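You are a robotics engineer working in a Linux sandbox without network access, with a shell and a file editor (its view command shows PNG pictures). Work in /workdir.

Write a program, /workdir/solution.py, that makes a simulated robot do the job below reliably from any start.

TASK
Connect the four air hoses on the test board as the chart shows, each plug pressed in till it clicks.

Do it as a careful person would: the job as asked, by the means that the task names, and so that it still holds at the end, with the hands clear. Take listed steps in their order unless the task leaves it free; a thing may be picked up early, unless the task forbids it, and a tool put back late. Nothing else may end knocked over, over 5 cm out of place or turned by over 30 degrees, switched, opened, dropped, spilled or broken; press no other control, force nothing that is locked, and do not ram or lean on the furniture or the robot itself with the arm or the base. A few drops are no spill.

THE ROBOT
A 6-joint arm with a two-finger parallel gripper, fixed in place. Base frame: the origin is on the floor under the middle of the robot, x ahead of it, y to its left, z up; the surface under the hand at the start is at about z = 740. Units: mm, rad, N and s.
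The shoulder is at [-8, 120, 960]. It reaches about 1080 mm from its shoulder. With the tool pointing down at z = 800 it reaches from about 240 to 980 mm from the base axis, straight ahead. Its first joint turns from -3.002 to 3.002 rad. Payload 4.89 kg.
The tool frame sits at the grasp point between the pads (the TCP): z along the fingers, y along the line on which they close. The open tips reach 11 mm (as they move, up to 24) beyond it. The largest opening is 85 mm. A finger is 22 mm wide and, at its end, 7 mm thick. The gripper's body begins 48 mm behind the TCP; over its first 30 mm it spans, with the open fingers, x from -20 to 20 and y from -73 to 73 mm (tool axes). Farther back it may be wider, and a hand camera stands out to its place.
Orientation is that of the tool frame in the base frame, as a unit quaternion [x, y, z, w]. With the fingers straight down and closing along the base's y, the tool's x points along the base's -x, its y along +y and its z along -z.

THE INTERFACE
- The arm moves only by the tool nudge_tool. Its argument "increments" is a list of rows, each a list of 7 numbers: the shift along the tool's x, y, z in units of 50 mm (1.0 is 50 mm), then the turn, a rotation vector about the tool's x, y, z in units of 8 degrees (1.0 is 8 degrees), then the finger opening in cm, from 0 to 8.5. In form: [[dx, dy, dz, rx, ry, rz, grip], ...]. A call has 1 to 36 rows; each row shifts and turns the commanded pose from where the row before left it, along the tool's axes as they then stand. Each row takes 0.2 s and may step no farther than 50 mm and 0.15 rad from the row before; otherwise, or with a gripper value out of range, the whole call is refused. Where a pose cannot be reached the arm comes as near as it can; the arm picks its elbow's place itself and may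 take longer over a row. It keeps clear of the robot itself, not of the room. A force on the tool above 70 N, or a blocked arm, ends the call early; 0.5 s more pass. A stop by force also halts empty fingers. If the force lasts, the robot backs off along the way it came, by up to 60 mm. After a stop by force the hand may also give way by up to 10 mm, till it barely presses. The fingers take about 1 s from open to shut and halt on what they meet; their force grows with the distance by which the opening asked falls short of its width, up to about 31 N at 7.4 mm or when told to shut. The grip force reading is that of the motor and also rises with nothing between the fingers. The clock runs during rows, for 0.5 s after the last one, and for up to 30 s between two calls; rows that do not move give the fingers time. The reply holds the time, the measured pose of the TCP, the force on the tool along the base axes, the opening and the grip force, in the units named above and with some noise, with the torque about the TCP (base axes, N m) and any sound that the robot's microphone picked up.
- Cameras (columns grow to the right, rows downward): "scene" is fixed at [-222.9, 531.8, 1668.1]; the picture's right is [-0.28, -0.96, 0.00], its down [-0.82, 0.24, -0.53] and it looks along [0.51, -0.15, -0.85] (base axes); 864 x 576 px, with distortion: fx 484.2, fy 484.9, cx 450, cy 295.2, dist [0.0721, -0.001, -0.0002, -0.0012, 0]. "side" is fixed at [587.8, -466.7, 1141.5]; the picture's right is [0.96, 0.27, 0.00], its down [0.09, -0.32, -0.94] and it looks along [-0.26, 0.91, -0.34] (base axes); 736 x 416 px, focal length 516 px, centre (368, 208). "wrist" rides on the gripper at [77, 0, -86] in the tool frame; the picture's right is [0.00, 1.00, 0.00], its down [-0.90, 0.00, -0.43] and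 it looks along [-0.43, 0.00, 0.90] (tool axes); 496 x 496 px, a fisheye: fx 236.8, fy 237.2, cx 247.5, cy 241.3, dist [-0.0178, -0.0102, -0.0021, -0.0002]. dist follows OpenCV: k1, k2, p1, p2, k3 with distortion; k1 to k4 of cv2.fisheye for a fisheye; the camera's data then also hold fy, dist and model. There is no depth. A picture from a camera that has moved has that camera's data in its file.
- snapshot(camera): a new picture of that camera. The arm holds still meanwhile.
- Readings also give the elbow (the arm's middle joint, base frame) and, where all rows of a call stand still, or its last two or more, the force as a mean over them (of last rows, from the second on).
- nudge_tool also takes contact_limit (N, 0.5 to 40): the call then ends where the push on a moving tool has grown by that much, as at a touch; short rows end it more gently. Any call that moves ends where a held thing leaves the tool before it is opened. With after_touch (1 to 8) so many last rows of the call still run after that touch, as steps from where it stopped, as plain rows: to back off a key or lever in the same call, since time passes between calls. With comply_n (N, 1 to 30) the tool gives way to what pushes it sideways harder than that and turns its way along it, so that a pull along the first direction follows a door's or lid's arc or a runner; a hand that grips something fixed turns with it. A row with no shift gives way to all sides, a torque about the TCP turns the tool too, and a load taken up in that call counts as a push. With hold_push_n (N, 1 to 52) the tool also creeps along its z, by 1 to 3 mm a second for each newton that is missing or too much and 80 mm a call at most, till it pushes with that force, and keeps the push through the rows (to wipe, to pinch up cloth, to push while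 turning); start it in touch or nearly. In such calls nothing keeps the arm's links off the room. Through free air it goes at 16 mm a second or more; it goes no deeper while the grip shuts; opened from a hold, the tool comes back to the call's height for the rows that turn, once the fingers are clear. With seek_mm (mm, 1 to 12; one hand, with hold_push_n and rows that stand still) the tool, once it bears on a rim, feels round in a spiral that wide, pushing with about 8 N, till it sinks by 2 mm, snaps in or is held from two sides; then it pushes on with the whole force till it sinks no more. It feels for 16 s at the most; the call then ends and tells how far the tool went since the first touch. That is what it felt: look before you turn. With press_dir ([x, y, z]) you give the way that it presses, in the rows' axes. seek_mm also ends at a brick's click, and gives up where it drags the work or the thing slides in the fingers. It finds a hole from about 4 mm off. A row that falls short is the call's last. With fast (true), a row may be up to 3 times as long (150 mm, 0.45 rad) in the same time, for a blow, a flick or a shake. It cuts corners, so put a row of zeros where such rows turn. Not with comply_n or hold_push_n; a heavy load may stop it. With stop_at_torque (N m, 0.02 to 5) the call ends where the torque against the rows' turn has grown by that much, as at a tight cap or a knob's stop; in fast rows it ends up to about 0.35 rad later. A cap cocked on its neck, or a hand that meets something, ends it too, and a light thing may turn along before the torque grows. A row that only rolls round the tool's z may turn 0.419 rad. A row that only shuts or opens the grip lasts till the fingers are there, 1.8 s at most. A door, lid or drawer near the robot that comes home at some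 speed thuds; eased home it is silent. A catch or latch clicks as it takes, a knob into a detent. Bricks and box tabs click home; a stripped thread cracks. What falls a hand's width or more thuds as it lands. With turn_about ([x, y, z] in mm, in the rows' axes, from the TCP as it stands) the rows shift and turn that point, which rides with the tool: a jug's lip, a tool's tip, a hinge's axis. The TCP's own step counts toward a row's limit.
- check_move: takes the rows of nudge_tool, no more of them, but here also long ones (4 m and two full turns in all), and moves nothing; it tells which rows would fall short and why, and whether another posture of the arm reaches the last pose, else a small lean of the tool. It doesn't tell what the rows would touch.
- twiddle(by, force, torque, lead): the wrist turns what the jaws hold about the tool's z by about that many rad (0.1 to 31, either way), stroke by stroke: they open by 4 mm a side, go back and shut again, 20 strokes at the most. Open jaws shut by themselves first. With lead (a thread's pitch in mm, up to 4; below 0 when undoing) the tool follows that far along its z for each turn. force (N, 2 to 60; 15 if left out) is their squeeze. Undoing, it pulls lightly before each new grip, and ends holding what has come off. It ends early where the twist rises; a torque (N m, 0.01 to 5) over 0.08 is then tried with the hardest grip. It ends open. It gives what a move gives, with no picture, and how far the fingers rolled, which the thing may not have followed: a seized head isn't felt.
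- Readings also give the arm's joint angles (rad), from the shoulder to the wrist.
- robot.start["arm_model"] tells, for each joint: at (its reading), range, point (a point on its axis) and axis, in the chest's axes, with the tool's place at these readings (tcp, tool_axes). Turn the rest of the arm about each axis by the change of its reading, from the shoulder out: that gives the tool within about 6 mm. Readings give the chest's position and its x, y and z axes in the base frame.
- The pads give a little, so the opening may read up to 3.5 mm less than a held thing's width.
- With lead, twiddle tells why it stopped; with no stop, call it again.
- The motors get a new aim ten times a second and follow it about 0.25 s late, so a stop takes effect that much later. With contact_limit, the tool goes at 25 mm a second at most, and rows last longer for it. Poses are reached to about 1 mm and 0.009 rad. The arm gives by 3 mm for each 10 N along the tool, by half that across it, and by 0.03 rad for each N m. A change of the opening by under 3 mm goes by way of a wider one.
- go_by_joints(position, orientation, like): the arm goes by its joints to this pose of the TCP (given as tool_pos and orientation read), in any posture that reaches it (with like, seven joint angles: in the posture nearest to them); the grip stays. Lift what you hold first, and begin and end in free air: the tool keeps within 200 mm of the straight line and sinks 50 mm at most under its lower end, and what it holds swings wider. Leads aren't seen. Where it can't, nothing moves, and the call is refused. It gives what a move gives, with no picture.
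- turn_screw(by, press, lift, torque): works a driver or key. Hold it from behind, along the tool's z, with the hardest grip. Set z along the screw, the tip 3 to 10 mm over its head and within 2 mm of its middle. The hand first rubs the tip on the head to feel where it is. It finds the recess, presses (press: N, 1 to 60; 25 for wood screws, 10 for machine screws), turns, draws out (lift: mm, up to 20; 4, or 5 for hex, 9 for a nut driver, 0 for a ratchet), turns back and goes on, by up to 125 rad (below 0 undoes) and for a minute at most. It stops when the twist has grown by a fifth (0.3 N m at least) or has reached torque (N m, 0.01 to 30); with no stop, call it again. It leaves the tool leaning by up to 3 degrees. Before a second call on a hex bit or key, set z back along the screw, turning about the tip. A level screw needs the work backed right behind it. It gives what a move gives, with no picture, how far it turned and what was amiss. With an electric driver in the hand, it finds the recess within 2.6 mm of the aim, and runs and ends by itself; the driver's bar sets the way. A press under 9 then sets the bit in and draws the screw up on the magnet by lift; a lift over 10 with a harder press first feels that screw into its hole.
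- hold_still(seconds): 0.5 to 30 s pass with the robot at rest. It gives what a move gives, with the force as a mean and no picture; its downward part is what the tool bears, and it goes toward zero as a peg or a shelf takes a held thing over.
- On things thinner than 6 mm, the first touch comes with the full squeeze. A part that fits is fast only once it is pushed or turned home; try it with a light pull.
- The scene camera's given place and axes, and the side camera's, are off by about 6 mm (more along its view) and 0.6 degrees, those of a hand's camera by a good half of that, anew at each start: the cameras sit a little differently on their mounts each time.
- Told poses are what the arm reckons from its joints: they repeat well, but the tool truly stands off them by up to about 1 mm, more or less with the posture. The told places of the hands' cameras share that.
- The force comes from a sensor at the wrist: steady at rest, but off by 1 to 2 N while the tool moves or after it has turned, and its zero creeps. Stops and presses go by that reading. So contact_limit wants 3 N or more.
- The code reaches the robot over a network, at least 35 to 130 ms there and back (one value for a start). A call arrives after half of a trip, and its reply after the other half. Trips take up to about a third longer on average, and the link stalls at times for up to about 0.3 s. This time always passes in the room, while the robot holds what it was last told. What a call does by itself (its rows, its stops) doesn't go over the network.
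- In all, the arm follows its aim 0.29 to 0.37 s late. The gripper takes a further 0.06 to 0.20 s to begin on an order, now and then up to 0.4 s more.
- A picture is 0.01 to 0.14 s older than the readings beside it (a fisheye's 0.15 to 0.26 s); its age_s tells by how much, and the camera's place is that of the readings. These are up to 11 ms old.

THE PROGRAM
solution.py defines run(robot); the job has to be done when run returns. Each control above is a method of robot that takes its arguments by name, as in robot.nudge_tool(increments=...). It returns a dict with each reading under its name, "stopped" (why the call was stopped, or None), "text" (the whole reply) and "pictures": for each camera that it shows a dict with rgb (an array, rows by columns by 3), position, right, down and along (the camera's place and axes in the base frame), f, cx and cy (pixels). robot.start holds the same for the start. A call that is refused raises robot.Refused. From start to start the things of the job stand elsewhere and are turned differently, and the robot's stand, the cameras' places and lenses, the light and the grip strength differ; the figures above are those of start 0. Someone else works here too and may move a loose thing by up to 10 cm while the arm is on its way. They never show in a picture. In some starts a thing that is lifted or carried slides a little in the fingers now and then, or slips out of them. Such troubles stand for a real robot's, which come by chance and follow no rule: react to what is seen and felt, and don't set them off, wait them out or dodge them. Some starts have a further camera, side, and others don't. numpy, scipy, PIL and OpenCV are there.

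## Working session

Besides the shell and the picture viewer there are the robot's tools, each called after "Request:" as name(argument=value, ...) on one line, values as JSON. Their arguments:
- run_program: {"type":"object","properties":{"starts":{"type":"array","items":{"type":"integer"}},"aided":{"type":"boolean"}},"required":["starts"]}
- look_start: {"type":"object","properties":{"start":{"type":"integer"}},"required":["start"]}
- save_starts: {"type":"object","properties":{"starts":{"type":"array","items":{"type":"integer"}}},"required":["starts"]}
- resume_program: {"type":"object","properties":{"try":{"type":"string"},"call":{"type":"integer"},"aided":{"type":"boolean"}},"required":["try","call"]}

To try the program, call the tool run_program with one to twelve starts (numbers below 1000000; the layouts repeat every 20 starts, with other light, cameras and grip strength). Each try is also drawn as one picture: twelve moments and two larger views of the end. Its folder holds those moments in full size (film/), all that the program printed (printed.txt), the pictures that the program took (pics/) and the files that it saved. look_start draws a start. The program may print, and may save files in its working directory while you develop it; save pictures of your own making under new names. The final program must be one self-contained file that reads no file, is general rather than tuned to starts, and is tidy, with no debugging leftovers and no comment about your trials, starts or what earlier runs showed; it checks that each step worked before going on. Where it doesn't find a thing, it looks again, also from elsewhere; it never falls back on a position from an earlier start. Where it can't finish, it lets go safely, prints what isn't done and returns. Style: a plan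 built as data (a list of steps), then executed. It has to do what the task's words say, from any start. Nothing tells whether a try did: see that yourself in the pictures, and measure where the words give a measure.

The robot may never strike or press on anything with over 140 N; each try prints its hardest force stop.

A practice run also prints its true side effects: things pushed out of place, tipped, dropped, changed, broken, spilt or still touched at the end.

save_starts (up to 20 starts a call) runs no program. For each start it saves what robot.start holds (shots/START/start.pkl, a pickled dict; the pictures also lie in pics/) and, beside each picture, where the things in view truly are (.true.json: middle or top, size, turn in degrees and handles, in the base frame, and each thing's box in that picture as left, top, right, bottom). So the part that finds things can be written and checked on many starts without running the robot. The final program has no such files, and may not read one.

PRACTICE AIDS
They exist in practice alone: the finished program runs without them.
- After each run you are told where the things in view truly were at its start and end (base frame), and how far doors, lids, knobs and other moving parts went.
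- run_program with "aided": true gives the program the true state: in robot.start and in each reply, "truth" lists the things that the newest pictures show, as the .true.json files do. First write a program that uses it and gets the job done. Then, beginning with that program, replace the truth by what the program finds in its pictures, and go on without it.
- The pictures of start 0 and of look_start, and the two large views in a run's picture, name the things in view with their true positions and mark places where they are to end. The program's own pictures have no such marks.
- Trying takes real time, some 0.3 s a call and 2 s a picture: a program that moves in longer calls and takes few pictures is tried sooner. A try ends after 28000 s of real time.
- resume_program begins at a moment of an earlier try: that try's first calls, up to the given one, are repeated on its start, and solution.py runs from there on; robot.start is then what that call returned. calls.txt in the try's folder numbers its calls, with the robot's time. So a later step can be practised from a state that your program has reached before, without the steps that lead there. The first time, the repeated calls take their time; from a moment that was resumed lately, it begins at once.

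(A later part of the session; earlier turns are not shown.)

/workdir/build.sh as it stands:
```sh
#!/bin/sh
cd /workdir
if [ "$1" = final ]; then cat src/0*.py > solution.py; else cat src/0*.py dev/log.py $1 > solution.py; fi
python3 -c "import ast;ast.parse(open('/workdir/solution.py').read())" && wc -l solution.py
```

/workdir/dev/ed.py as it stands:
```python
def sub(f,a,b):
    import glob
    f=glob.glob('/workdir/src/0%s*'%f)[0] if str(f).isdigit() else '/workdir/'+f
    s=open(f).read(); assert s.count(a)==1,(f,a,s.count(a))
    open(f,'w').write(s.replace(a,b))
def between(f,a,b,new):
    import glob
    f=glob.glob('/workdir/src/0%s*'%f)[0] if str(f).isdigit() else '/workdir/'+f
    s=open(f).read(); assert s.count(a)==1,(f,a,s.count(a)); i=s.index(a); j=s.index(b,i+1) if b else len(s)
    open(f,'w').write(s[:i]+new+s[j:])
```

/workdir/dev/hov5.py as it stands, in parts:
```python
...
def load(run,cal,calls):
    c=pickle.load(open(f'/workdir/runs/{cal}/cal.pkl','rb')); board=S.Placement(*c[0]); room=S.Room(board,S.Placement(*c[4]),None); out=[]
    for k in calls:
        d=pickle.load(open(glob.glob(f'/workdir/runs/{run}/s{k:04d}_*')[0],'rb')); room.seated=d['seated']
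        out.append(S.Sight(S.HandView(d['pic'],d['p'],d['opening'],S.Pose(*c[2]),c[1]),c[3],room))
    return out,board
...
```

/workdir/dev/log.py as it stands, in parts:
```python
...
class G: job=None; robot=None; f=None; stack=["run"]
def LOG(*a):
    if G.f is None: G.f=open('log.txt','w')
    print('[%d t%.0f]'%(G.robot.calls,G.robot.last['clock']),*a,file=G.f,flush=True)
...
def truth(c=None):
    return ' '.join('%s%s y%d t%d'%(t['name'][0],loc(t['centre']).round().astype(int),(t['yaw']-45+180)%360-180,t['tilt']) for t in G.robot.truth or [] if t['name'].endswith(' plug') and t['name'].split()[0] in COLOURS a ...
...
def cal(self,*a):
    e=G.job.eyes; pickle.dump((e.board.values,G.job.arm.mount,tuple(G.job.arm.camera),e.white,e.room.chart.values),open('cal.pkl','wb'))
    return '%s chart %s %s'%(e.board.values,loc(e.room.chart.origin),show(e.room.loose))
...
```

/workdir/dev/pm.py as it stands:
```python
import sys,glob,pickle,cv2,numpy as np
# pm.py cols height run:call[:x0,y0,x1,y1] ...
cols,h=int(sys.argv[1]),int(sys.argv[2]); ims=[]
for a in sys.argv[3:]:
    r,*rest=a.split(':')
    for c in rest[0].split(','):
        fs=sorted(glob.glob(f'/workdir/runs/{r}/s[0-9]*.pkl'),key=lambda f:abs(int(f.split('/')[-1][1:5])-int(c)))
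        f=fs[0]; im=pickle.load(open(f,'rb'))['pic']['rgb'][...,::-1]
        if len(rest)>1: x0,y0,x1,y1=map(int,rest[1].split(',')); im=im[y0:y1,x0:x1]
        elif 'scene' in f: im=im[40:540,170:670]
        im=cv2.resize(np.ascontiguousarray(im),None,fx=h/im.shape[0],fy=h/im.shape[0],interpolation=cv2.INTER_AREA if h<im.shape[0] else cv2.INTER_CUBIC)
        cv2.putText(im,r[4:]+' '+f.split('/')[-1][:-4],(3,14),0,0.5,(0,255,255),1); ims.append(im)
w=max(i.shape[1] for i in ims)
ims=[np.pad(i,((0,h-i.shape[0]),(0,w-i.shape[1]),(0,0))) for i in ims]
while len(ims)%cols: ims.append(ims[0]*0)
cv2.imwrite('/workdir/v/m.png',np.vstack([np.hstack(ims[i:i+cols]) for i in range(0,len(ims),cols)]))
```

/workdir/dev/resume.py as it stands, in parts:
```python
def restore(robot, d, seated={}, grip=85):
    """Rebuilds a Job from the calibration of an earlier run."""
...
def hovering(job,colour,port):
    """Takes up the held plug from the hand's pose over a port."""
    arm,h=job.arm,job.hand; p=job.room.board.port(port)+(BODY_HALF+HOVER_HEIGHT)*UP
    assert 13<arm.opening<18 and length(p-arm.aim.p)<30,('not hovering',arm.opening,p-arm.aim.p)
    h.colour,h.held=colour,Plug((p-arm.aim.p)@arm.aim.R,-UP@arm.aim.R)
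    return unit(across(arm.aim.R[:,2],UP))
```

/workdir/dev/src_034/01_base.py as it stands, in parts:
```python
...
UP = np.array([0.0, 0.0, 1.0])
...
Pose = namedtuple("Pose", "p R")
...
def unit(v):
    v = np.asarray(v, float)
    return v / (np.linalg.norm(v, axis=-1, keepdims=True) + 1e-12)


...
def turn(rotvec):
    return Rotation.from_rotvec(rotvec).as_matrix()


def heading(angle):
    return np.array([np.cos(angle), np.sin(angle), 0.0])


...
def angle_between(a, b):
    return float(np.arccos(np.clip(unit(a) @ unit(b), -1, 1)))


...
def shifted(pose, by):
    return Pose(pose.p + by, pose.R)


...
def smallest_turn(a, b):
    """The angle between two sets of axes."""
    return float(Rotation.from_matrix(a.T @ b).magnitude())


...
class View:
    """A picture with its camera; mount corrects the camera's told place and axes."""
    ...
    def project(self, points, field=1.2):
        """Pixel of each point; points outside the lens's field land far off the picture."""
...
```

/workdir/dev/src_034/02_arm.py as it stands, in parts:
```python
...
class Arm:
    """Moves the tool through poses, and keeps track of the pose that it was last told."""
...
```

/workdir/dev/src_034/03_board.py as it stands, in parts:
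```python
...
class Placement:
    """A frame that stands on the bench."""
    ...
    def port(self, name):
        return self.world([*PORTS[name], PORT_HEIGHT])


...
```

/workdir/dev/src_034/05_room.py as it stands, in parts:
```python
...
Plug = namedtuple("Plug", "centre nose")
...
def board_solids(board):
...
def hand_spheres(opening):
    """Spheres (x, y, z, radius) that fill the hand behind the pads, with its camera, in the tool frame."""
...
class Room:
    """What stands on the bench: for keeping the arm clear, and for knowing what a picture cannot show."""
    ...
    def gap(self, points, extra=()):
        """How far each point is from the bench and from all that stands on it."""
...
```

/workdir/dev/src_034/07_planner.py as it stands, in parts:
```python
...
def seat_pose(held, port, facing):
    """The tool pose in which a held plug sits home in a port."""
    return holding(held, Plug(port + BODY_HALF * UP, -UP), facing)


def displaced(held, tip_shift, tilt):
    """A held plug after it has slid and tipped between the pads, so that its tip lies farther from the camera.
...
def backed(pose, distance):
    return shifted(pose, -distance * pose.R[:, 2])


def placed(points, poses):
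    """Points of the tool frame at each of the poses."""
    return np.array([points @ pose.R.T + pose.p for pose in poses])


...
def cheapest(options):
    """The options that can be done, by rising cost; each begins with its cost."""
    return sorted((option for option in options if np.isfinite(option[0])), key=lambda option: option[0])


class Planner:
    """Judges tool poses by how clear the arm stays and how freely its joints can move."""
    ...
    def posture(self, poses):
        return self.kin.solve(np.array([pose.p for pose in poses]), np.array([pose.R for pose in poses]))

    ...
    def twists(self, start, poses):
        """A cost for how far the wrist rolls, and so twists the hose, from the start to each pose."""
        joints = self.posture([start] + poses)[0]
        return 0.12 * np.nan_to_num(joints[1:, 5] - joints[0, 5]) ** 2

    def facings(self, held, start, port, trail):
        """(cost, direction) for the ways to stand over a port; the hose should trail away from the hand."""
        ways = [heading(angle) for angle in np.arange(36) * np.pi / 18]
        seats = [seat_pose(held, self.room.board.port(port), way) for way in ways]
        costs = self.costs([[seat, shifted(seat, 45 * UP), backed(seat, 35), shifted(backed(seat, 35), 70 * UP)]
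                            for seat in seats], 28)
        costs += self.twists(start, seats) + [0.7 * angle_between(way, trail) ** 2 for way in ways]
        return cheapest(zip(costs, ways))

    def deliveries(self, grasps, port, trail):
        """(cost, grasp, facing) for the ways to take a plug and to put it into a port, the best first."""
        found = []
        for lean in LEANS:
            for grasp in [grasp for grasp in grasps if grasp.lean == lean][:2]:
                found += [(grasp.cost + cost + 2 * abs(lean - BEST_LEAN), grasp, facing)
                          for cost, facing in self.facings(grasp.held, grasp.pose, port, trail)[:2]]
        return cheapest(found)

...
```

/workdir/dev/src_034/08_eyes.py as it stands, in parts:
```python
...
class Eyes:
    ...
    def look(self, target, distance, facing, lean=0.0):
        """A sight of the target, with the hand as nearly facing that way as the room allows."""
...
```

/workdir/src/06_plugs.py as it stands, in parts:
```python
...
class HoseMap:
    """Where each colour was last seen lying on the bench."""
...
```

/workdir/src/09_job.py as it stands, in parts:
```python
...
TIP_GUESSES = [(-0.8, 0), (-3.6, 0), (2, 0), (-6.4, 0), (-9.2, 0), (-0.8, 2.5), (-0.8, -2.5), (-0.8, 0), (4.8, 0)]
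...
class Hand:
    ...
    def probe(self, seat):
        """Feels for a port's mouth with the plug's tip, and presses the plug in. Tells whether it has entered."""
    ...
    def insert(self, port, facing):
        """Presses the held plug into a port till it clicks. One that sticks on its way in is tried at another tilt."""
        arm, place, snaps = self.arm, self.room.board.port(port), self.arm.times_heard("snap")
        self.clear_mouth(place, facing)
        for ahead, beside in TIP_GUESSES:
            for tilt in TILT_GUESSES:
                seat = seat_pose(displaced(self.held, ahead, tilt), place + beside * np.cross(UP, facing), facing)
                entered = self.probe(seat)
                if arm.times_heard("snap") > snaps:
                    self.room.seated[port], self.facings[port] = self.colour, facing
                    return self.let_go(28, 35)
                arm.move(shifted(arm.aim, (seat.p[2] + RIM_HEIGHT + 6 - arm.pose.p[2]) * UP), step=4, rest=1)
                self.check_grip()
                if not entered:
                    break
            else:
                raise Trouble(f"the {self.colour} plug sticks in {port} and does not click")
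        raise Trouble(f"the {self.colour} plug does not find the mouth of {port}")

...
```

Request:
run_program(starts=[71,82,53,59,74,66,68,72,63,50,55,58])

```text
start 71: the program ran to its end; ended at 1151 s after 544 calls; force stops 0; side effects: none; picture: runs/034_start71/film.png
truly, at the start (base frame, mm): blue air hose middle [853.0, 134.0, 743.0]; blue plug middle [746.0, 72.0, 747.0], turned -46.0 degrees; blue plug middle [788.0, 29.0, 747.0], turned -46.0 degrees; yellow air hose middle [360.0, 582.0, 744.0]; yellow plug middle [248.0, 542.0, 747.0], turned -64.0 degrees; yellow plug middle [274.0, 488.0, 747.0], turned -64.0 degrees; red air hose middle [261.0, 605.0, 743.0]; red plug middle [139.0, 617.0, 747.0], turned -82.0 degrees; red plug middle [147.0, 558.0, 747.0], turned -82.0 degrees; green air hose middle [789.0, 265.0, 743.0]; green plug middle [671.0, 228.0, 747.0], turned -58.0 degrees; green plug middle [702.0, 177.0, 747.0], turned -58.0 degrees; seal tin middle [-18.0, 817.0, 750.0], turned -35.0 degrees; coil carton middle [57.0, 877.0, 755.0], turned -50.0 degrees
truly, at the end (base frame, mm): blue air hose middle [461.0, 557.0, 830.0]; blue plug middle [438.0, 452.0, 804.0], turned -90.0 degrees; blue plug middle [549.0, 542.0, 804.0], turned 33.0 degrees; yellow air hose middle [539.0, 518.0, 830.0]; yellow plug middle [482.0, 609.0, 803.0], turned -179.0 degrees; yellow plug middle [481.0, 410.0, 804.0], turned 0.0 degrees; red air hose middle [624.0, 424.0, 835.0]; red plug middle [722.0, 369.0, 804.0], turned -9.0 degrees; red plug middle [523.0, 368.0, 803.0], turned 40.0 degrees; green air hose middle [668.0, 346.0, 829.0]; green plug middle [566.0, 325.0, 803.0], turned 155.0 degrees; green plug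 middle [655.0, 436.0, 803.0], turned 169.0 degrees; hose chart middle [738.0, 701.0, 873.0], turned -47.0 degrees
connect['green', 2]: the fingers cannot get at the green plug
All four hoses are connected.

start 82: the program ran to its end; ended at 1008 s after 485 calls; force stops 0; side effects: none; picture: runs/034_start82/film.png
truly, at the start (base frame, mm): blue air hose middle [652.0, 72.0, 743.0]; blue plug middle [544.0, 13.0, 747.0], turned -47.0 degrees; blue plug middle [584.0, -31.0, 747.0], turned -47.0 degrees; yellow air hose middle [217.0, 479.0, 743.0]; yellow plug middle [173.0, 392.0, 747.0], turned -41.0 degrees; yellow plug middle [219.0, 353.0, 747.0], turned -41.0 degrees; red air hose middle [212.0, 652.0, 743.0]; red plug middle [97.0, 607.0, 747.0], turned -54.0 degrees; red plug middle [132.0, 558.0, 747.0], turned -54.0 degrees; green air hose middle [566.0, 181.0, 743.0]; green plug middle [469.0, 102.0, 747.0], turned -35.0 degrees; green plug middle [519.0, 68.0, 747.0], turned -35.0 degrees; hose chart middle [678.0, 584.0, 873.0], turned -54.0 degrees
truly, at the end (base frame, mm): blue air hose middle [368.0, 492.0, 808.0]; blue plug middle [443.0, 507.0, 804.0], turned 1.0 degrees; blue plug middle [332.0, 417.0, 803.0], turned -18.0 degrees; yellow air hose middle [414.0, 479.0, 832.0]; yellow plug middle [376.0, 574.0, 803.0], turned -169.0 degrees; yellow plug middle [375.0, 375.0, 803.0], turned 69.0 degrees; red air hose middle [528.0, 321.0, 810.0]; red plug middle [617.0, 334.0, 803.0], turned 112.0 degrees; red plug middle [417.0, 332.0, 803.0], turned 39.0 degrees; green air hose middle [500.0, 381.0, 812.0]; green plug middle [460.0, 290.0, 803.0], turned -152.0 degrees; green plug middle [550.0, 401.0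, 803.0], turned 129.0 degrees; hose chart middle [678.0, 584.0, 873.0], turned -54.0 degrees
All four hoses are connected.

start 53: the program ran to its end; ended at 1043 s after 477 calls; force stops 0; side effects: none; picture: runs/034_start53/film.png
truly, at the start (base frame, mm): blue air hose middle [695.0, 127.0, 744.0]; blue plug middle [607.0, 43.0, 747.0], turned -36.0 degrees; blue plug middle [656.0, 8.0, 747.0], turned -30.0 degrees; yellow air hose middle [182.0, 552.0, 743.0]; yellow plug middle [67.0, 508.0, 747.0], turned -55.0 degrees; yellow plug middle [101.0, 458.0, 747.0], turned -55.0 degrees; red air hose middle [54.0, 610.0, 743.0]; red plug middle [-69.0, 617.0, 747.0], turned -79.0 degrees; red plug middle [-58.0, 558.0, 747.0], turned -79.0 degrees; green air hose middle [678.0, 210.0, 744.0]; green plug middle [556.0, 190.0, 747.0], turned -67.0 degrees; green plug middle [581.0, 134.0, 747.0], turned -64.0 degrees; coil carton middle [-120.0, 841.0, 755.0], turned -50.0 degrees; marked housing middle [-60.0, 916.0, 756.0], turned 39.0 degrees
truly, at the end (base frame, mm): blue air hose middle [344.0, 423.0, 816.0]; blue plug middle [373.0, 507.0, 804.0], turned 29.0 degrees; blue plug middle [261.0, 417.0, 804.0], turned -78.0 degrees; yellow air hose middle [247.0, 490.0, 822.0]; yellow plug middle [304.0, 375.0, 803.0], turned -30.0 degrees; yellow plug middle [305.0, 574.0, 804.0], turned 79.0 degrees; red air hose middle [429.0, 378.0, 821.0]; red plug middle [347.0, 332.0, 804.0], turned 40.0 degrees; red plug middle [546.0, 334.0, 803.0], turned -149.0 degrees; green air hose middle [472.0, 319.0, 807.0]; green plug middle [479.0, 401.0, 803.0], turned -150.0 degrees; green plug middle [389.0, 290.0, 804.0], turned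 80.0 degrees; hose chart middle [608.0, 609.0, 873.0], turned -42.0 degrees
All four hoses are connected.

start 59: the program ran to its end; ended at 1157 s after 539 calls; force stops 0; side effects: none; picture: runs/034_start59/film.png
truly, at the start (base frame, mm): blue air hose middle [774.0, 174.0, 743.0]; blue plug middle [700.0, 76.0, 747.0], turned -23.0 degrees; blue plug middle [756.0, 53.0, 747.0], turned -23.0 degrees; yellow air hose middle [273.0, 734.0, 743.0]; yellow plug middle [210.0, 628.0, 747.0], turned -17.0 degrees; yellow plug middle [268.0, 611.0, 747.0], turned -17.0 degrees; red air hose middle [179.0, 620.0, 743.0]; red plug middle [78.0, 549.0, 747.0], turned -41.0 degrees; red plug middle [123.0, 510.0, 747.0], turned -41.0 degrees; green air hose middle [614.0, 234.0, 743.0]; green plug middle [522.0, 147.0, 747.0], turned -23.0 degrees; green plug middle [577.0, 123.0, 747.0], turned -23.0 degrees; hose chart middle [648.0, 674.0, 873.0], turned -51.0 degrees
truly, at the end (base frame, mm): blue air hose middle [392.0, 556.0, 838.0]; blue plug middle [367.0, 453.0, 804.0], turned -118.0 degrees; blue plug middle [479.0, 542.0, 803.0], turned 32.0 degrees; yellow air hose middle [367.0, 515.0, 806.0]; yellow plug middle [410.0, 410.0, 804.0], turned 3.0 degrees; yellow plug middle [412.0, 610.0, 804.0], turned -147.0 degrees; red air hose middle [550.0, 424.0, 848.0]; red plug middle [652.0, 369.0, 803.0], turned 1.0 degrees; red plug middle [453.0, 368.0, 803.0], turned 38.0 degrees; green air hose middle [513.0, 420.0, 807.0]; green plug middle [495.0, 325.0, 803.0], turned -120.0 degrees; green plug middle [585.0, 436.0, 803.0], turned 140.0 degrees; hose chart middle [648.0, 674.0, 873.0], turned -51.0 degrees
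connect['yellow', 2]: the yellow plug has slipped out of the fingers
All four hoses are connected.

start 74: the program ran to its end; ended at 1033 s after 473 calls; force stops 0; side effects: none; picture: runs/034_start74/film.png
truly, at the start (base frame, mm): blue air hose middle [753.0, 75.0, 743.0]; blue plug middle [638.0, 30.0, 747.0], turned -54.0 degrees; blue plug middle [673.0, -19.0, 747.0], turned -54.0 degrees; yellow air hose middle [171.0, 594.0, 744.0]; yellow plug middle [110.0, 487.0, 747.0], turned -15.0 degrees; yellow plug middle [168.0, 470.0, 747.0], turned -17.0 degrees; red air hose middle [176.0, 593.0, 745.0]; red plug middle [51.0, 607.0, 747.0], turned -82.0 degrees; red plug middle [64.0, 547.0, 747.0], turned -84.0 degrees; green air hose middle [545.0, 111.0, 743.0]; green plug middle [421.0, 110.0, 747.0], turned -76.0 degrees; green plug middle [436.0, 52.0, 747.0], turned -76.0 degrees; hose chart middle [631.0, 499.0, 873.0], turned -43.0 degrees
truly, at the end (base frame, mm): blue air hose middle [326.0, 428.0, 807.0]; blue plug middle [408.0, 472.0, 803.0], turned 31.0 degrees; blue plug middle [297.0, 382.0, 804.0], turned -30.0 degrees; yellow air hose middle [300.0, 442.0, 807.0]; yellow plug middle [339.0, 340.0, 803.0], turned 39.0 degrees; yellow plug middle [341.0, 539.0, 803.0], turned -108.0 degrees; red air hose middle [466.0, 324.0, 805.0]; red plug middle [581.0, 298.0, 803.0], turned 71.0 degrees; red plug middle [382.0, 297.0, 804.0], turned -140.0 degrees; green air hose middle [515.0, 279.0, 817.0]; green plug middle [424.0, 255.0, 803.0], turned -149.0 degrees; green plug middle [514.0, 366.0, 804.0], turned -110.0 degrees; hose chart middle [631.0, 499.0, 873.0], turned -43.0 degrees
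All four hoses are connected.

start 66: the program ran to its end; ended at 1211 s after 573 calls; force stops 0; side effects: none; picture: runs/034_start66/film.png
truly, at the start (base frame, mm): blue air hose middle [776.0, 73.0, 744.0]; blue plug middle [671.0, 21.0, 747.0], turned -50.0 degrees; blue plug middle [696.0, -27.0, 747.0], turned -48.0 degrees; yellow air hose middle [344.0, 592.0, 743.0]; yellow plug middle [223.0, 586.0, 747.0], turned -78.0 degrees; yellow plug middle [236.0, 527.0, 747.0], turned -78.0 degrees; red air hose middle [183.0, 622.0, 743.0]; red plug middle [61.0, 599.0, 747.0], turned -65.0 degrees; red plug middle [87.0, 544.0, 747.0], turned -65.0 degrees; green air hose middle [754.0, 149.0, 744.0]; green plug middle [626.0, 139.0, 747.0], turned -73.0 degrees; green plug middle [654.0, 88.0, 747.0], turned -76.0 degrees
truly, at the end (base frame, mm): blue air hose middle [423.0, 502.0, 849.0]; blue plug middle [514.0, 507.0, 803.0], turned -122.0 degrees; blue plug middle [404.0, 417.0, 804.0], turned 80.0 degrees; yellow air hose middle [402.0, 471.0, 807.0]; yellow plug middle [445.0, 375.0, 803.0], turned 29.0 degrees; yellow plug middle [447.0, 574.0, 804.0], turned -109.0 degrees; red air hose middle [588.0, 388.0, 840.0]; red plug middle [687.0, 333.0, 803.0], turned 14.0 degrees; red plug middle [488.0, 332.0, 804.0], turned 39.0 degrees; green air hose middle [617.0, 316.0, 807.0]; green plug middle [620.0, 401.0, 803.0], turned -149.0 degrees; green plug middle [530.0, 289.0, 803.0], turned 49.0 degrees; hose chart middle [629.0, 643.0, 873.0], turned -46.0 degrees
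connect['yellow', 1]: the yellow plug has slipped out of the fingers
connect['yellow', 2]: the fingers met something beside the yellow plug
connect['yellow', 2]: the yellow plug had to be laid down for a better grasp
All four hoses are connected.

start 68: the program ran to its end; ended at 1019 s after 513 calls; force stops 0; side effects: none; picture: runs/034_start68/film.png
truly, at the start (base frame, mm): blue air hose middle [760.0, 159.0, 743.0]; blue plug middle [691.0, 57.0, 747.0], turned -20.0 degrees; blue plug middle [747.0, 36.0, 747.0], turned -20.0 degrees; yellow air hose middle [364.0, 634.0, 743.0]; yellow plug middle [251.0, 584.0, 747.0], turned -52.0 degrees; yellow plug middle [288.0, 537.0, 747.0], turned -52.0 degrees; red air hose middle [233.0, 774.0, 743.0]; red plug middle [139.0, 694.0, 747.0], turned -35.0 degrees; red plug middle [188.0, 659.0, 747.0], turned -35.0 degrees; green air hose middle [734.0, 292.0, 746.0]; green plug middle [654.0, 196.0, 747.0], turned -21.0 degrees; green plug middle [710.0, 175.0, 747.0], turned -21.0 degrees
truly, at the end (base frame, mm): blue air hose middle [433.0, 477.0, 809.0]; blue plug middle [514.0, 507.0, 804.0], turned 22.0 degrees; blue plug middle [403.0, 417.0, 804.0], turned 1.0 degrees; yellow air hose middle [396.0, 495.0, 823.0]; yellow plug middle [445.0, 375.0, 804.0], turned -67.0 degrees; yellow plug middle [447.0, 574.0, 803.0], turned 50.0 degrees; red air hose middle [595.0, 383.0, 835.0]; red plug middle [687.0, 334.0, 804.0], turned 31.0 degrees; red plug middle [488.0, 333.0, 803.0], turned -49.0 degrees; green air hose middle [633.0, 328.0, 818.0]; green plug middle [620.0, 401.0, 804.0], turned -122.0 degrees; green plug middle [530.0, 290.0, 803.0], turned 30.0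 degrees; hose chart middle [675.0, 686.0, 873.0], turned -47.0 degrees
All four hoses are connected.

start 72: the program ran to its end; ended at 1007 s after 495 calls; force stops 0; side effects: none; picture: runs/034_start72/film.png
truly, at the start (base frame, mm): blue air hose middle [737.0, 216.0, 743.0]; blue plug middle [642.0, 136.0, 747.0], turned -36.0 degrees; blue plug middle [691.0, 101.0, 747.0], turned -36.0 degrees; yellow air hose middle [257.0, 654.0, 743.0]; yellow plug middle [148.0, 597.0, 747.0], turned -48.0 degrees; yellow plug middle [188.0, 552.0, 747.0], turned -48.0 degrees; red air hose middle [114.0, 643.0, 743.0]; red plug middle [18.0, 566.0, 747.0], turned -37.0 degrees; red plug middle [66.0, 530.0, 747.0], turned -37.0 degrees; green air hose middle [569.0, 196.0, 743.0]; green plug middle [450.0, 159.0, 747.0], turned -35.0 degrees; green plug middle [499.0, 125.0, 747.0], turned -35.0 degrees; hose chart middle [539.0, 646.0, 873.0], turned -47.0 degrees
truly, at the end (base frame, mm): blue air hose middle [359.0, 476.0, 804.0]; blue plug middle [443.0, 507.0, 804.0], turned 10.0 degrees; blue plug middle [333.0, 418.0, 804.0], turned -63.0 degrees; yellow air hose middle [334.0, 494.0, 809.0]; yellow plug middle [375.0, 375.0, 804.0], turned -50.0 degrees; yellow plug middle [376.0, 574.0, 803.0], turned 60.0 degrees; red air hose middle [501.0, 389.0, 855.0]; red plug middle [417.0, 332.0, 804.0], turned 27.0 degrees; red plug middle [616.0, 334.0, 803.0], turned 121.0 degrees; green air hose middle [478.0, 365.0, 821.0]; green plug middle [460.0, 290.0, 804.0], turned -150.0 degrees; green plug middle [549.0, 400.0, 803.0], turned 90.0 degrees; hose chart middle [539.0, 646.0, 873.0], turned -47.0 degrees
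All four hoses are connected.

start 63: the program ran to its end; ended at 1081 s after 558 calls; force stops 0; side effects: none; picture: runs/034_start63/film.png
truly, at the start (base frame, mm): blue air hose middle [807.0, 107.0, 743.0]; blue plug middle [683.0, 115.0, 747.0], turned -79.0 degrees; blue plug middle [694.0, 56.0, 747.0], turned -79.0 degrees; yellow air hose middle [212.0, 563.0, 743.0]; yellow plug middle [101.0, 509.0, 747.0], turned -50.0 degrees; yellow plug middle [139.0, 463.0, 747.0], turned -50.0 degrees; red air hose middle [164.0, 779.0, 743.0]; red plug middle [65.0, 706.0, 747.0], turned -40.0 degrees; red plug middle [111.0, 667.0, 747.0], turned -40.0 degrees; green air hose middle [525.0, 168.0, 743.0]; green plug middle [413.0, 182.0, 747.0], turned -26.0 degrees; green plug middle [466.0, 156.0, 747.0], turned -26.0 degrees; hose chart middle [719.0, 516.0, 873.0], turned -53.0 degrees
truly, at the end (base frame, mm): blue air hose middle [414.0, 429.0, 811.0]; blue plug middle [443.0, 507.0, 804.0], turned 31.0 degrees; blue plug middle [332.0, 418.0, 803.0], turned -64.0 degrees; yellow air hose middle [318.0, 484.0, 842.0]; yellow plug middle [376.0, 574.0, 804.0], turned 91.0 degrees; yellow plug middle [375.0, 375.0, 803.0], turned 128.0 degrees; red air hose middle [525.0, 293.0, 830.0]; red plug middle [616.0, 334.0, 803.0], turned -151.0 degrees; red plug middle [417.0, 332.0, 804.0], turned 39.0 degrees; green air hose middle [522.0, 298.0, 805.0]; green plug middle [549.0, 401.0, 804.0], turned -170.0 degrees; green plug middle [460.0, 289.0, 803.0], turned -27.0 degrees; hose chart middle [726.0, 524.0, 873.0], turned -52.0 degrees
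All four hoses are connected.

start 50: the program ran to its end; ended at 1052 s after 507 calls; force stops 0; side effects: none; picture: runs/034_start50/film.png
truly, at the start (base frame, mm): blue air hose middle [749.0, -47.0, 743.0]; blue plug middle [626.0, -53.0, 747.0], turned -73.0 degrees; blue plug middle [643.0, -110.0, 747.0], turned -73.0 degrees; yellow air hose middle [240.0, 465.0, 743.0]; yellow plug middle [126.0, 434.0, 747.0], turned -68.0 degrees; yellow plug middle [148.0, 378.0, 747.0], turned -68.0 degrees; red air hose middle [186.0, 594.0, 743.0]; red plug middle [63.0, 584.0, 747.0], turned -71.0 degrees; red plug middle [83.0, 527.0, 747.0], turned -71.0 degrees; green air hose middle [695.0, 46.0, 743.0]; green plug middle [572.0, 62.0, 747.0], turned -83.0 degrees; green plug middle [579.0, 2.0, 747.0], turned -83.0 degrees; seal plate middle [808.0, -207.0, 756.0], turned -45.0 degrees
truly, at the end (base frame, mm): blue air hose middle [359.0, 394.0, 807.0]; blue plug middle [443.0, 436.0, 803.0], turned 28.0 degrees; blue plug middle [332.0, 347.0, 804.0], turned -39.0 degrees; yellow air hose middle [322.0, 413.0, 812.0]; yellow plug middle [375.0, 304.0, 803.0], turned -41.0 degrees; yellow plug middle [376.0, 503.0, 804.0], turned 90.0 degrees; red air hose middle [502.0, 310.0, 852.0]; red plug middle [417.0, 262.0, 804.0], turned 43.0 degrees; red plug middle [617.0, 264.0, 804.0], turned -130.0 degrees; green air hose middle [463.0, 320.0, 826.0]; green plug middle [549.0, 330.0, 803.0], turned -51.0 degrees; green plug middle [460.0, 219.0, 804.0], turned -93.0 degrees; hose chart middle [724.0, 436.0, 873.0], turned -60.0 degrees
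All four hoses are connected.

start 55: the program ran to its end; ended at 1025 s after 477 calls; force stops 0; side effects: none; picture: runs/034_start55/film.png
truly, at the start (base frame, mm): blue air hose middle [644.0, 117.0, 743.0]; blue plug middle [531.0, 69.0, 747.0], turned -53.0 degrees; blue plug middle [567.0, 21.0, 747.0], turned -53.0 degrees; yellow air hose middle [189.0, 585.0, 743.0]; yellow plug middle [75.0, 536.0, 747.0], turned -52.0 degrees; yellow plug middle [112.0, 488.0, 747.0], turned -52.0 degrees; red air hose middle [143.0, 759.0, 743.0]; red plug middle [58.0, 669.0, 747.0], turned -29.0 degrees; red plug middle [110.0, 640.0, 747.0], turned -29.0 degrees; green air hose middle [524.0, 233.0, 743.0]; green plug middle [428.0, 148.0, 747.0], turned -8.0 degrees; green plug middle [488.0, 140.0, 747.0], turned -8.0 degrees
truly, at the end (base frame, mm): blue air hose middle [319.0, 553.0, 840.0]; blue plug middle [297.0, 452.0, 804.0], turned -130.0 degrees; blue plug middle [408.0, 542.0, 804.0], turned 30.0 degrees; yellow air hose middle [288.0, 528.0, 820.0]; yellow plug middle [339.0, 410.0, 803.0], turned -50.0 degrees; yellow plug middle [341.0, 609.0, 803.0], turned 80.0 degrees; red air hose middle [473.0, 408.0, 820.0]; red plug middle [382.0, 368.0, 803.0], turned 37.0 degrees; red plug middle [581.0, 369.0, 803.0], turned -119.0 degrees; green air hose middle [454.0, 422.0, 810.0]; green plug middle [424.0, 325.0, 803.0], turned -119.0 degrees; green plug middle [514.0, 436.0, 803.0], turned 80.0 degrees; hose chart middle [674.0, 527.0, 873.0], turned -55.0 degrees
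All four hoses are connected.

start 58: the program ran to its end; ended at 1083 s after 512 calls; force stops 0; side effects: none; picture: runs/034_start58/film.png
truly, at the start (base frame, mm): blue air hose middle [772.0, 75.0, 743.0]; blue plug middle [651.0, 52.0, 747.0], turned -65.0 degrees; blue plug middle [676.0, -3.0, 747.0], turned -65.0 degrees; yellow air hose middle [272.0, 582.0, 743.0]; yellow plug middle [153.0, 550.0, 747.0], turned -61.0 degrees; yellow plug middle [182.0, 497.0, 747.0], turned -61.0 degrees; red air hose middle [163.0, 636.0, 743.0]; red plug middle [40.0, 626.0, 747.0], turned -71.0 degrees; red plug middle [60.0, 569.0, 747.0], turned -71.0 degrees; green air hose middle [561.0, 181.0, 743.0]; green plug middle [439.0, 188.0, 747.0], turned -47.0 degrees; green plug middle [479.0, 144.0, 747.0], turned -47.0 degrees
truly, at the end (base frame, mm): blue air hose middle [357.0, 515.0, 845.0]; blue plug middle [444.0, 507.0, 803.0], turned 30.0 degrees; blue plug middle [332.0, 417.0, 804.0], turned 40.0 degrees; yellow air hose middle [325.0, 495.0, 820.0]; yellow plug middle [375.0, 375.0, 804.0], turned -50.0 degrees; yellow plug middle [376.0, 574.0, 804.0], turned 69.0 degrees; red air hose middle [515.0, 341.0, 811.0]; red plug middle [617.0, 334.0, 803.0], turned 91.0 degrees; red plug middle [417.0, 332.0, 804.0], turned 40.0 degrees; green air hose middle [489.0, 363.0, 809.0]; green plug middle [460.0, 290.0, 804.0], turned -29.0 degrees; green plug middle [549.0, 401.0, 803.0], turned -150.0 degrees; hose chart middle [708.0, 569.0, 873.0], turned -43.0 degrees
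connect['blue', 2]: the blue plug had to be laid down for a better grasp
All four hoses are connected.
```

```bash
cd /workdir && grep -H -E "! mouth|! sweeps|SEAT" runs/034_*/log.txt | sed 's/runs.034_start//; s/.log.txt//' | cut -c1-170; echo; grep -E "    ! " runs/034_start63/log.txt | grep -v -E "snap|mouth" | cut -c1-200; grep -E "survey|plug_in|connect \[|connect [a-z]" runs/034_start63/log.txt | cut -c1-220; ls runs/034_start63 | grep -E "scene" | tr '\n' ' '
```

```text
50:[289 t595]     ! mouth {'r': 0, 'g': 70, 'b': 0, 'y': 0} -> red 0 
53:[271 t590]     ! mouth {'r': 0, 'g': 157, 'b': 0, 'y': 0} -> red 0 
53:[326 t706]     ! mouth {'r': 0, 'g': 0, 'b': 0, 'y': 0} -> green 24 [ 3.9 -9.8 10. ]
55:[269 t573]     ! mouth {'r': 0, 'g': 64, 'b': 0, 'y': 0} -> red 0 
59:[250 t531]     ! mouth {'r': 0, 'g': 34, 'b': 0, 'y': 0} -> red 0 
59:[311 t676]     ! mouth {'r': 0, 'g': 69, 'b': 0, 'y': 0} -> red 0 
63:[340 t673]     ! mouth {'r': 0, 'g': 0, 'b': 0, 'y': 21} -> red 0 
66:[377 t802]     ! mouth {'r': 0, 'g': 145, 'b': 0, 'y': 0} -> red 0 
66:[534 t1156]     ! mouth {'r': 0, 'g': 0, 'b': 0, 'y': 24} -> yellow 24 [-13.2   2.3   2. ]
68:[364 t705]     ! mouth {'r': 0, 'g': 150, 'b': 0, 'y': 0} -> green 10 [10.2  2.   6. ]
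71:[336 t735]     ! mouth {'r': 0, 'g': 144, 'b': 0, 'y': 0} -> red 0 
72:[50 t112]     ! mouth {'r': 0, 'g': 0, 'b': 0, 'y': 0} -> yellow 24 [-12.1   4.2  10. ]
72:[275 t560]     ! mouth {'r': 0, 'g': 311, 'b': 0, 'y': 0} -> red 0 
74:[157 t345]     ! mouth {'r': 0, 'g': 0, 'b': 0, 'y': 0} -> green 14 [14.1  1.2 10. ]
74:[268 t586]     ! mouth {'r': 0, 'g': 28, 'b': 0, 'y': 0} -> green 28 [ 4.3 12.8  2. ]
74:[435 t977]     ! mouth {'r': 0, 'g': 0, 'b': 0, 'y': 176} -> red 0 
82:[212 t424]     ! mouth {'r': 0, 'g': 9, 'b': 0, 'y': 0} -> green 39 [-5.6  9.1 10. ]
82:[274 t563]     ! mouth {'r': 0, 'g': 72, 'b': 0, 'y': 0} -> red 0 

[18 t31]   survey -> None [395.9 353.5 739.3  -0.8] chart [114. 346.   0.] {red:[Plug([-423.3   22.8    7.8] -83° p1.8), Plug([-482.5   17.2    8.4] -84° p1.0)], green:[Plug([ 132.  -106.8    6.7] -72° p-2.6), Plug([188.
[18 t31]   connect yellow 1
[40 t86]     plug_in yellow PUSH OUT -134° None
[77 t147]   connect yellow 2
[99 t190]     plug_in yellow B 145° None
[131 t251]   connect green 1
[150 t294]     plug_in green CLAMP OPEN -34° None
[184 t350]   connect green 2
[206 t394]     plug_in green D 135° None
[238 t450]   connect red 1
[260 t498]     plug_in red C 175° -169°
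[295 t580]   connect red 2
[326 t629]     plug_in red CLAMP SHUT -74° None
[419 t780]   connect blue 1
[439 t824]     plug_in blue PUSH IN 165° -174°
[486 t950]   connect blue 2
[509 t993]     plug_in blue A 55° None
s0077_scene_connect.pkl s0131_scene_connect.pkl s0184_scene_connect.pkl s0238_scene_connect.pkl s0295_scene_connect.pkl s0419_scene_connect.pkl s0486_scene_connect.pkl s0542_scene_connect.pkl s0555_scene_inspect.pkl 
```

```bash
cd /workdir && python3 - <<'E'
import glob,pickle,cv2,numpy as np
fs=sorted(glob.glob('runs/034_start63/s0*_scene_*.pkl'))
ref=cv2.imread('runs/034_start63/pics/000_scene.png'); ims=[('000',ref)]+[(f.split('/')[-1][:5],np.ascontiguousarray(pickle.load(open(f,'rb'))['pic']['rgb'][...,::-1])) for f in fs]
import sys; sys.path.insert(0,'dev'); import final_027 as S, json
j=json.load(open('runs/034_start63/pics/000_scene.json')); j['rgb']=ref; v=S.View(j); c=v.project(np.array([719,516,900.])); print(c)
x,y=int(c[0]),int(c[1]); T=cv2.cvtColor(ref[y-45:y+25,x-30:x+50],cv2.COLOR_BGR2GRAY)
out=[]
for n,im in ims:
    m=cv2.matchTemplate(cv2.cvtColor(im[y-60:y+40,x-45:x+65],cv2.COLOR_BGR2GRAY),T,cv2.TM_CCOEFF_NORMED); k=np.unravel_index(m.argmax(),m.shape); print(n,round(float(m.max()),2),k[1]-15,k[0]-15)
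    o=cv2.resize(im[max(y-110,0):y+190,x-190:x+130],(320,300)); cv2.putText(o,n,(3,14),0,0.5,(0,255,255),1); out.append(o)
cv2.imwrite('v/m.png',np.vstack([np.hstack(out[:5]),np.hstack(out[5:10])]))
E
sed -n '/connect red 2/,/connect blue 1/p' runs/034_start63/log.txt | cut -c1-260
```

```text
[675.8482902  160.75606449]
000 1.0 0 0
s0077 0.92 0 0
s0131 1.0 0 0
s0184 0.97 0 0
s0238 1.0 0 0
s0295 1.0 0 0
s0419 0.01 4 -3
s0486 0.96 4 -3
s0542 0.96 4 -3
s0555 0.32 9 13
[295 t580]   connect red 2
[298 t586]     search -> [Plug([-258.3  -56.5    8.2] -163° p-14.0)] crossed 0 
[304 t598]     examine -> [Plug([-258.9  -56.    10.6] -164° p-15.9), Around(0 plugs, 0 strands)] 
[306 t598]     feasible -> True cost 1.4 CLAMP SHUT
[306 t598]     take red Plug([-258.9  -56.    10.6] -164° p-15.9) Grasp(lean 60 open 34 cost 0.0 head -165)
[313 t612]      confirm -> Plug([-261.3  -57.6   10. ] -157° p-13.4) from Plug([-258.9  -56.    10.6] -164° p-15.9)
[318 t617]      confirm -> Plug([-267.5  -62.2    8.4] -152° p-10.9) from Plug([-261.3  -57.6   10. ] -157° p-13.4)
[323 t622]      confirm -> Plug([-273.7  -66.6    7.1] -146° p-8.9) from Plug([-267.5  -62.2    8.4] -152° p-10.9)
[324 t624]      lower -> 0.5 
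[326 t629]      carry -> None F [-0.6 -0.2 -0.2] open 16.5
[326 t629]     take -> None Held([-4.8  0.  23.3] lean 60.0 skew 0.0) open 16.5
[326 t629]     plug_in red CLAMP SHUT -74° None
[335 t666]      carry -> None F [ 0.6 -0.4 -0.2] open 16.5
[336 t666]     held: axial 6.0 side -0.1 skew -3.1 expect [168.8 142.8  92.7] 
[338 t670]         carry -> None F [-0.3  0.5  0.2] open 16.5
[340 t673]         carry -> None F [ 0.   0.1 -0.7] open 16.5
[340 t673]     ! mouth {'r': 0, 'g': 0, 'b': 0, 'y': 21} -> red 0 
[351 t688]        press -> 12.3  15.9:-0/0 13.8:-0/1 12.8:0/1 12.5:3/1 12.4:6/1 12.3:10/2 | off [0.4 0.3] open 16.5
[365 t706]        press -> 11.9  15.4:-0/1 13.6:-1/1 12.5:-1/1 12.1:2/1 12.1:4/1 12.0:7/1 11.9:11/2 | off [ 0.6 -0.2] open 16.5
[378 t723]        press -> 12.1  15.2:0/1 13.5:0/1 12.5:1/1 12.2:4/1 12.1:7/1 12.1:8/0 | off [0.2 0.7] open 16.5
[392 t742]        press -> 11.5  16.5:0/1 14.2:-0/1 13.3:-1/1 12.1:-0/1 11.7:2/1 11.6:5/1 11.5:9/1 | off [-0.  -0.1] open 16.5
[409 t766]        press -> 5.4  16.0:-0/0 14.1:-0/0 13.0:0/0 10.8:0/0 10.1:1/2 9.0:2/3 8.4:3/1 7.7:5/1 6.1:5/3 5.4:8/3 | off [-0.4 -0.2] open 16.5
[413 t772]        press -> 3.4  5.1:8/1 4.6:10/1 4.2:12/0 3.4:14/1 | off [-0.8 -0.2] open 16.5
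[415 t775]     ! press  snap [165.  158.5  86.6] F [-0.7  1.6 11. ] 16.5
[415 t775]        press -> -0.3  2.8:17/2 -0.3:12/1 | off [-0.8 -0.3] open 16.5
[419 t780]   connect -> None 
[419 t780]   connect blue 1
```

View /workdir/v/m.png

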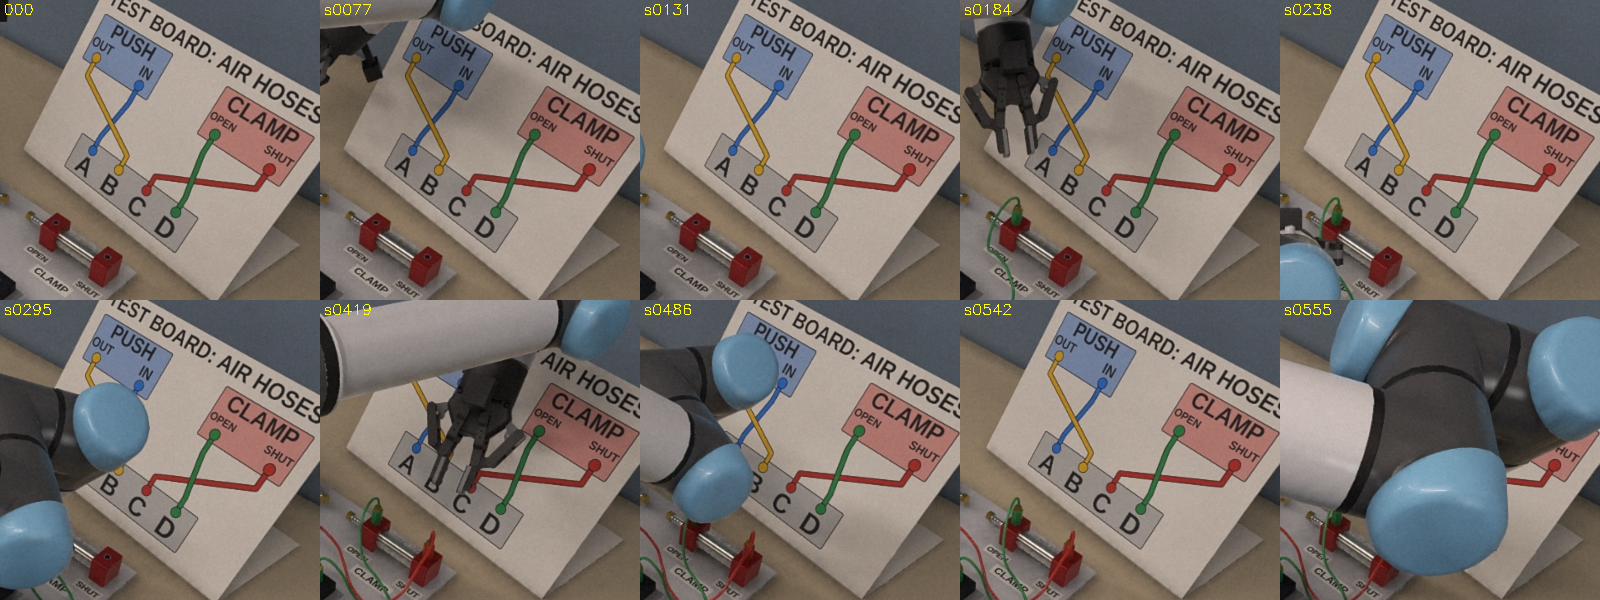

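```bash
cd /workdir && cat src/0*.py > dev/cur.py && cat > dev/gap63.py <<'E'
import sys,pickle,glob,numpy as np
sys.path.insert(0,'/workdir/dev')
from cur import *
c=pickle.load(open('/workdir/runs/034_start63/cal.pkl','rb')); st=pickle.load(open('/workdir/shots/43/start.pkl','rb'))
class R: start=st
arm=Arm(R); b=Placement(*c[0]); room=Room(b,Placement(*c[4]),arm.kin); pl=Planner(room,HoseMap(room),arm)
print('chart est',c[4][:2],np.degrees(c[4][3]))
nose=np.array([np.cos(np.radians(60)),0,np.sin(np.radians(60))]); facing=b.R@heading(np.radians(-74)); place=b.port('CLAMP SHUT')
h0=Plug(np.array([-4.8,0,23.3]),nose); h1=Plug(h0.centre+6*nose,unit(nose+[0,-0.054,0]))
def parts(pose):
    at,sp=pl.posture([pose])[1],hand_spheres(16); room.fixed=[]
    hand=(room.gap(placed(sp[:,:3],[pose]))-sp[:,3]).min()
    fo=at["knuckle"]+(arm.kin.elbow_side-arm.kin.wrist_side)*at["side"]
    links=np.stack([at["wrist"],at["knuckle"],(at["wrist"]+at["knuckle"])/2,fo,(fo+at["knuckle"])/2],1)
    return 'hand %.0f links %s'%(hand,np.round(room.gap(links)[0]-[68,68,50,68,55]))
print('planned',parts(seat_pose(h0,place,facing)),'| back',parts(backed(seat_pose(h0,place,facing),35)))
for a,_ in TIP_GUESSES[:5]:
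    s=seat_pose(displaced(h1,a,0),place,facing); print(a,parts(s),'| back',parts(backed(s,35)),'| up',parts(shifted(backed(s,35),70*UP)))
for f in sorted(glob.glob('/workdir/runs/034_start63/s0[34]*.pkl')):
    d=pickle.load(open(f,'rb'))
    if 330<d['call']<425: print(f.split('/')[-1],parts(Pose(d['p'],d['R'])))
E
python3 dev/gap63.py; ls runs/034_start63/film; python3 dev/pm.py 3 496 034_start63:336,339,419
```

```text
chart est [721.37178671 517.18446918] -53.05880785410003
planned hand 16 links [ 54. 160. 125. 180. 183.] | back hand 17 links [ 65. 172. 136. 190. 194.]
-0.8 hand 15 links [ 54. 161. 126. 181. 184.] | back hand 16 links [ 66. 174. 138. 191. 195.] | up hand 50 links [134. 239. 204. 255. 260.]
-3.6 hand 12 links [ 44. 152. 116. 171. 174.] | back hand 10 links [ 53. 163. 126. 180. 184.] | up hand 44 links [121. 228. 192. 244. 249.]
2 hand 19 links [ 65. 171. 136. 191. 194.] | back hand 21 links [ 78. 184. 149. 203. 206.] | up hand 55 links [146. 249. 215. 266. 270.]
-6.4 hand 2 links [ 20. 130.  93. 148. 152.] | back hand -2 links [ 25. 138.  99. 153. 159.] | up hand 32 links [ 93. 204. 167. 218. 224.]
-9.2 hand -6 links [ -1. 107.  69. 124. 129.] | back hand -13 links [ -3. 112.  72. 126. 132.] | up hand 21 links [ 65. 179. 140. 192. 199.]
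s0336_wrist_drop_slack.pkl hand 33 links [ 81. 188. 153. 208. 211.]
s0339_wrist_mouth.pkl hand 36 links [ 96. 202. 167. 223. 226.]
s0419_scene_connect.pkl hand 19 links [ 62. 176. 137. 189. 196.]
s0422_wrist_search.pkl hand 283 links [412. 460. 452. 465. 478.]
00_0s.png
01_39s.png
02_99s.png
03_140s.png
04_229s.png
05_310s.png
06_450s.png
07_612s.png
08_757s.png
09_866s.png
10_1058s.png
11_1081s.png
```

View /workdir/v/m.png

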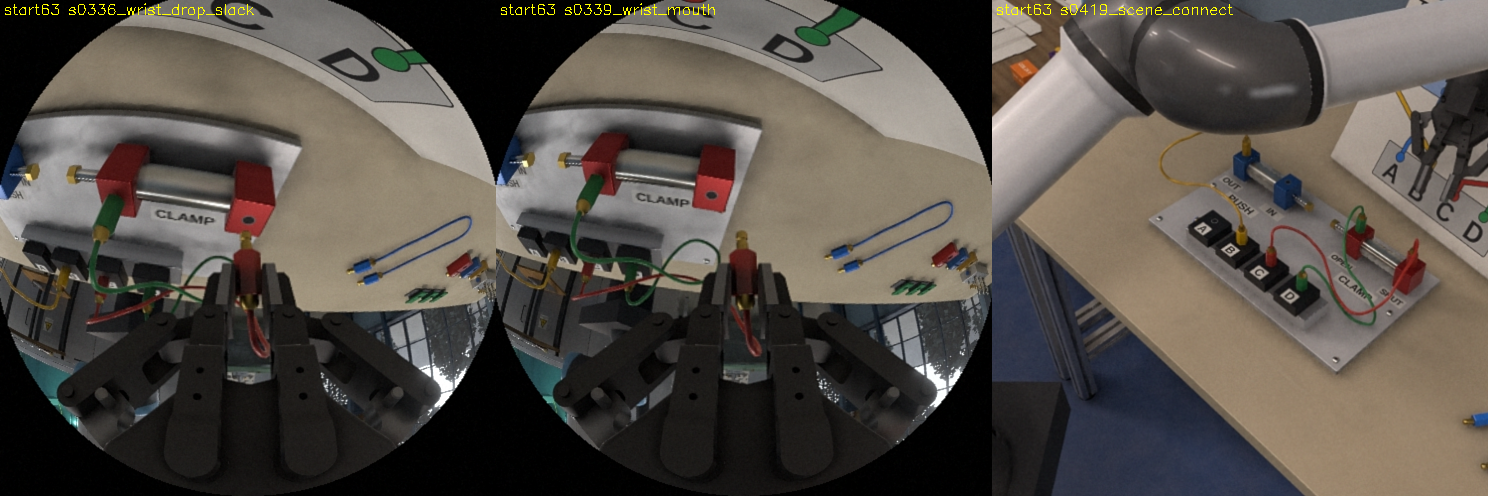

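```bash
cd /workdir && python3 - <<'E'
import sys; sys.path.insert(0,'dev')
from ed import *
between(7,'    def facings(self','    def deliveries','''    def seating_costs(self, seats):
        """For each pose in which a plug is seated, a cost for coming down to it and for leaving it."""
        return self.costs([[seat, shifted(seat, 45 * UP), backed(seat, 35), shifted(backed(seat, 35), 70 * UP)]
                           for seat in seats], 28)

    def facings(self, held, start, port, trail):
        """(cost, direction) for the ways to stand over a port; the hose should trail away from the hand."""
        ways = [heading(angle) for angle in np.arange(36) * np.pi / 18]
        seats = [seat_pose(held, self.room.board.port(port), way) for way in ways]
        costs = self.seating_costs(seats) + self.twists(start, seats)
        return cheapest(zip(costs + [0.7 * angle_between(way, trail) ** 2 for way in ways], ways))

    def clear_seat(self, seat, port):
        """The seat, turned about its port as far as the arm needs to stay clear; None where no turn helps."""
        place, yaws = self.room.board.port(port), np.arange(-4, 5) * 0.2
        seats = [Pose(place + turn(yaw * UP) @ (seat.p - place), turn(yaw * UP) @ seat.R) for yaw in yaws]
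        return next((seat for _, seat in cheapest(zip(self.seating_costs(seats) + 8 * np.abs(yaws), seats))), None)

''')
sub(9,"""                entered = self.probe(seat)
""","""                seat = self.planner.clear_seat(seat, port)
                if seat is None:
                    break
                entered = self.probe(seat)
""")
E
cat src/0*.py > dev/cur.py; cat >> dev/gap63.py <<'E'
print('--- with clear_seat')
for a,_ in TIP_GUESSES:
    room.fixed=board_solids(b); s=seat_pose(displaced(h1,a,0),place,facing); t=pl.clear_seat(s,'CLAMP SHUT')
    print(a,'none' if t is None else '%.2f rad, %s | back %s'%(smallest_turn(s.R,t.R),parts(t),parts(backed(t,35))))
E
python3 dev/gap63.py | sed -n '/---/,$p'
cat > dev/e16.py <<'E'
def run(robot):
    job=restore(robot,'034_start63',{'B':'yellow','PUSH OUT':'yellow','CLAMP OPEN':'green','D':'green','C':'red'},0); b=job.room.board
    facing=hovering(job,'red','CLAMP SHUT')
    job.hand.insert('CLAMP SHUT',facing)
    G.stack.append('after')
    job.eyes.look(b.port('CLAMP SHUT'),260,b.v,0.3); G.robot.snapshot(camera='scene'); LOG(truth())
E
./build.sh "dev/resume.py dev/e16.py"
```

```text
--- with clear_seat
-0.8 0.00 rad, hand 15 links [ 54. 161. 126. 181. 184.] | back hand 16 links [ 66. 174. 138. 191. 195.]
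-3.6 0.00 rad, hand 12 links [ 44. 152. 116. 171. 174.] | back hand 10 links [ 53. 163. 126. 180. 184.]
2 0.00 rad, hand 19 links [ 65. 171. 136. 191. 194.] | back hand 21 links [ 78. 184. 149. 203. 206.]
-6.4 0.20 rad, hand 13 links [ 35. 143. 106. 157. 163.] | back hand 11 links [ 40. 151. 113. 163. 170.]
-9.2 0.40 rad, hand 21 links [ 36. 141. 105. 151. 159.] | back hand 19 links [ 37. 147. 110. 154. 164.]
-0.8 0.00 rad, hand 15 links [ 54. 161. 126. 181. 184.] | back hand 16 links [ 66. 174. 138. 191. 195.]
-0.8 0.00 rad, hand 15 links [ 54. 161. 126. 181. 184.] | back hand 16 links [ 66. 174. 138. 191. 195.]
-0.8 0.00 rad, hand 15 links [ 54. 161. 126. 181. 184.] | back hand 16 links [ 66. 174. 138. 191. 195.]
4.8 0.00 rad, hand 27 links [ 81. 184. 151. 206. 208.] | back hand 30 links [ 97. 200. 166. 220. 223.]
1973 solution.py
```

Request:
save_starts(starts=[63])

```text
shots/63: start.pkl, pics/000_scene.true.json, pics/000_wrist.true.json, pics/000_side.true.json
```

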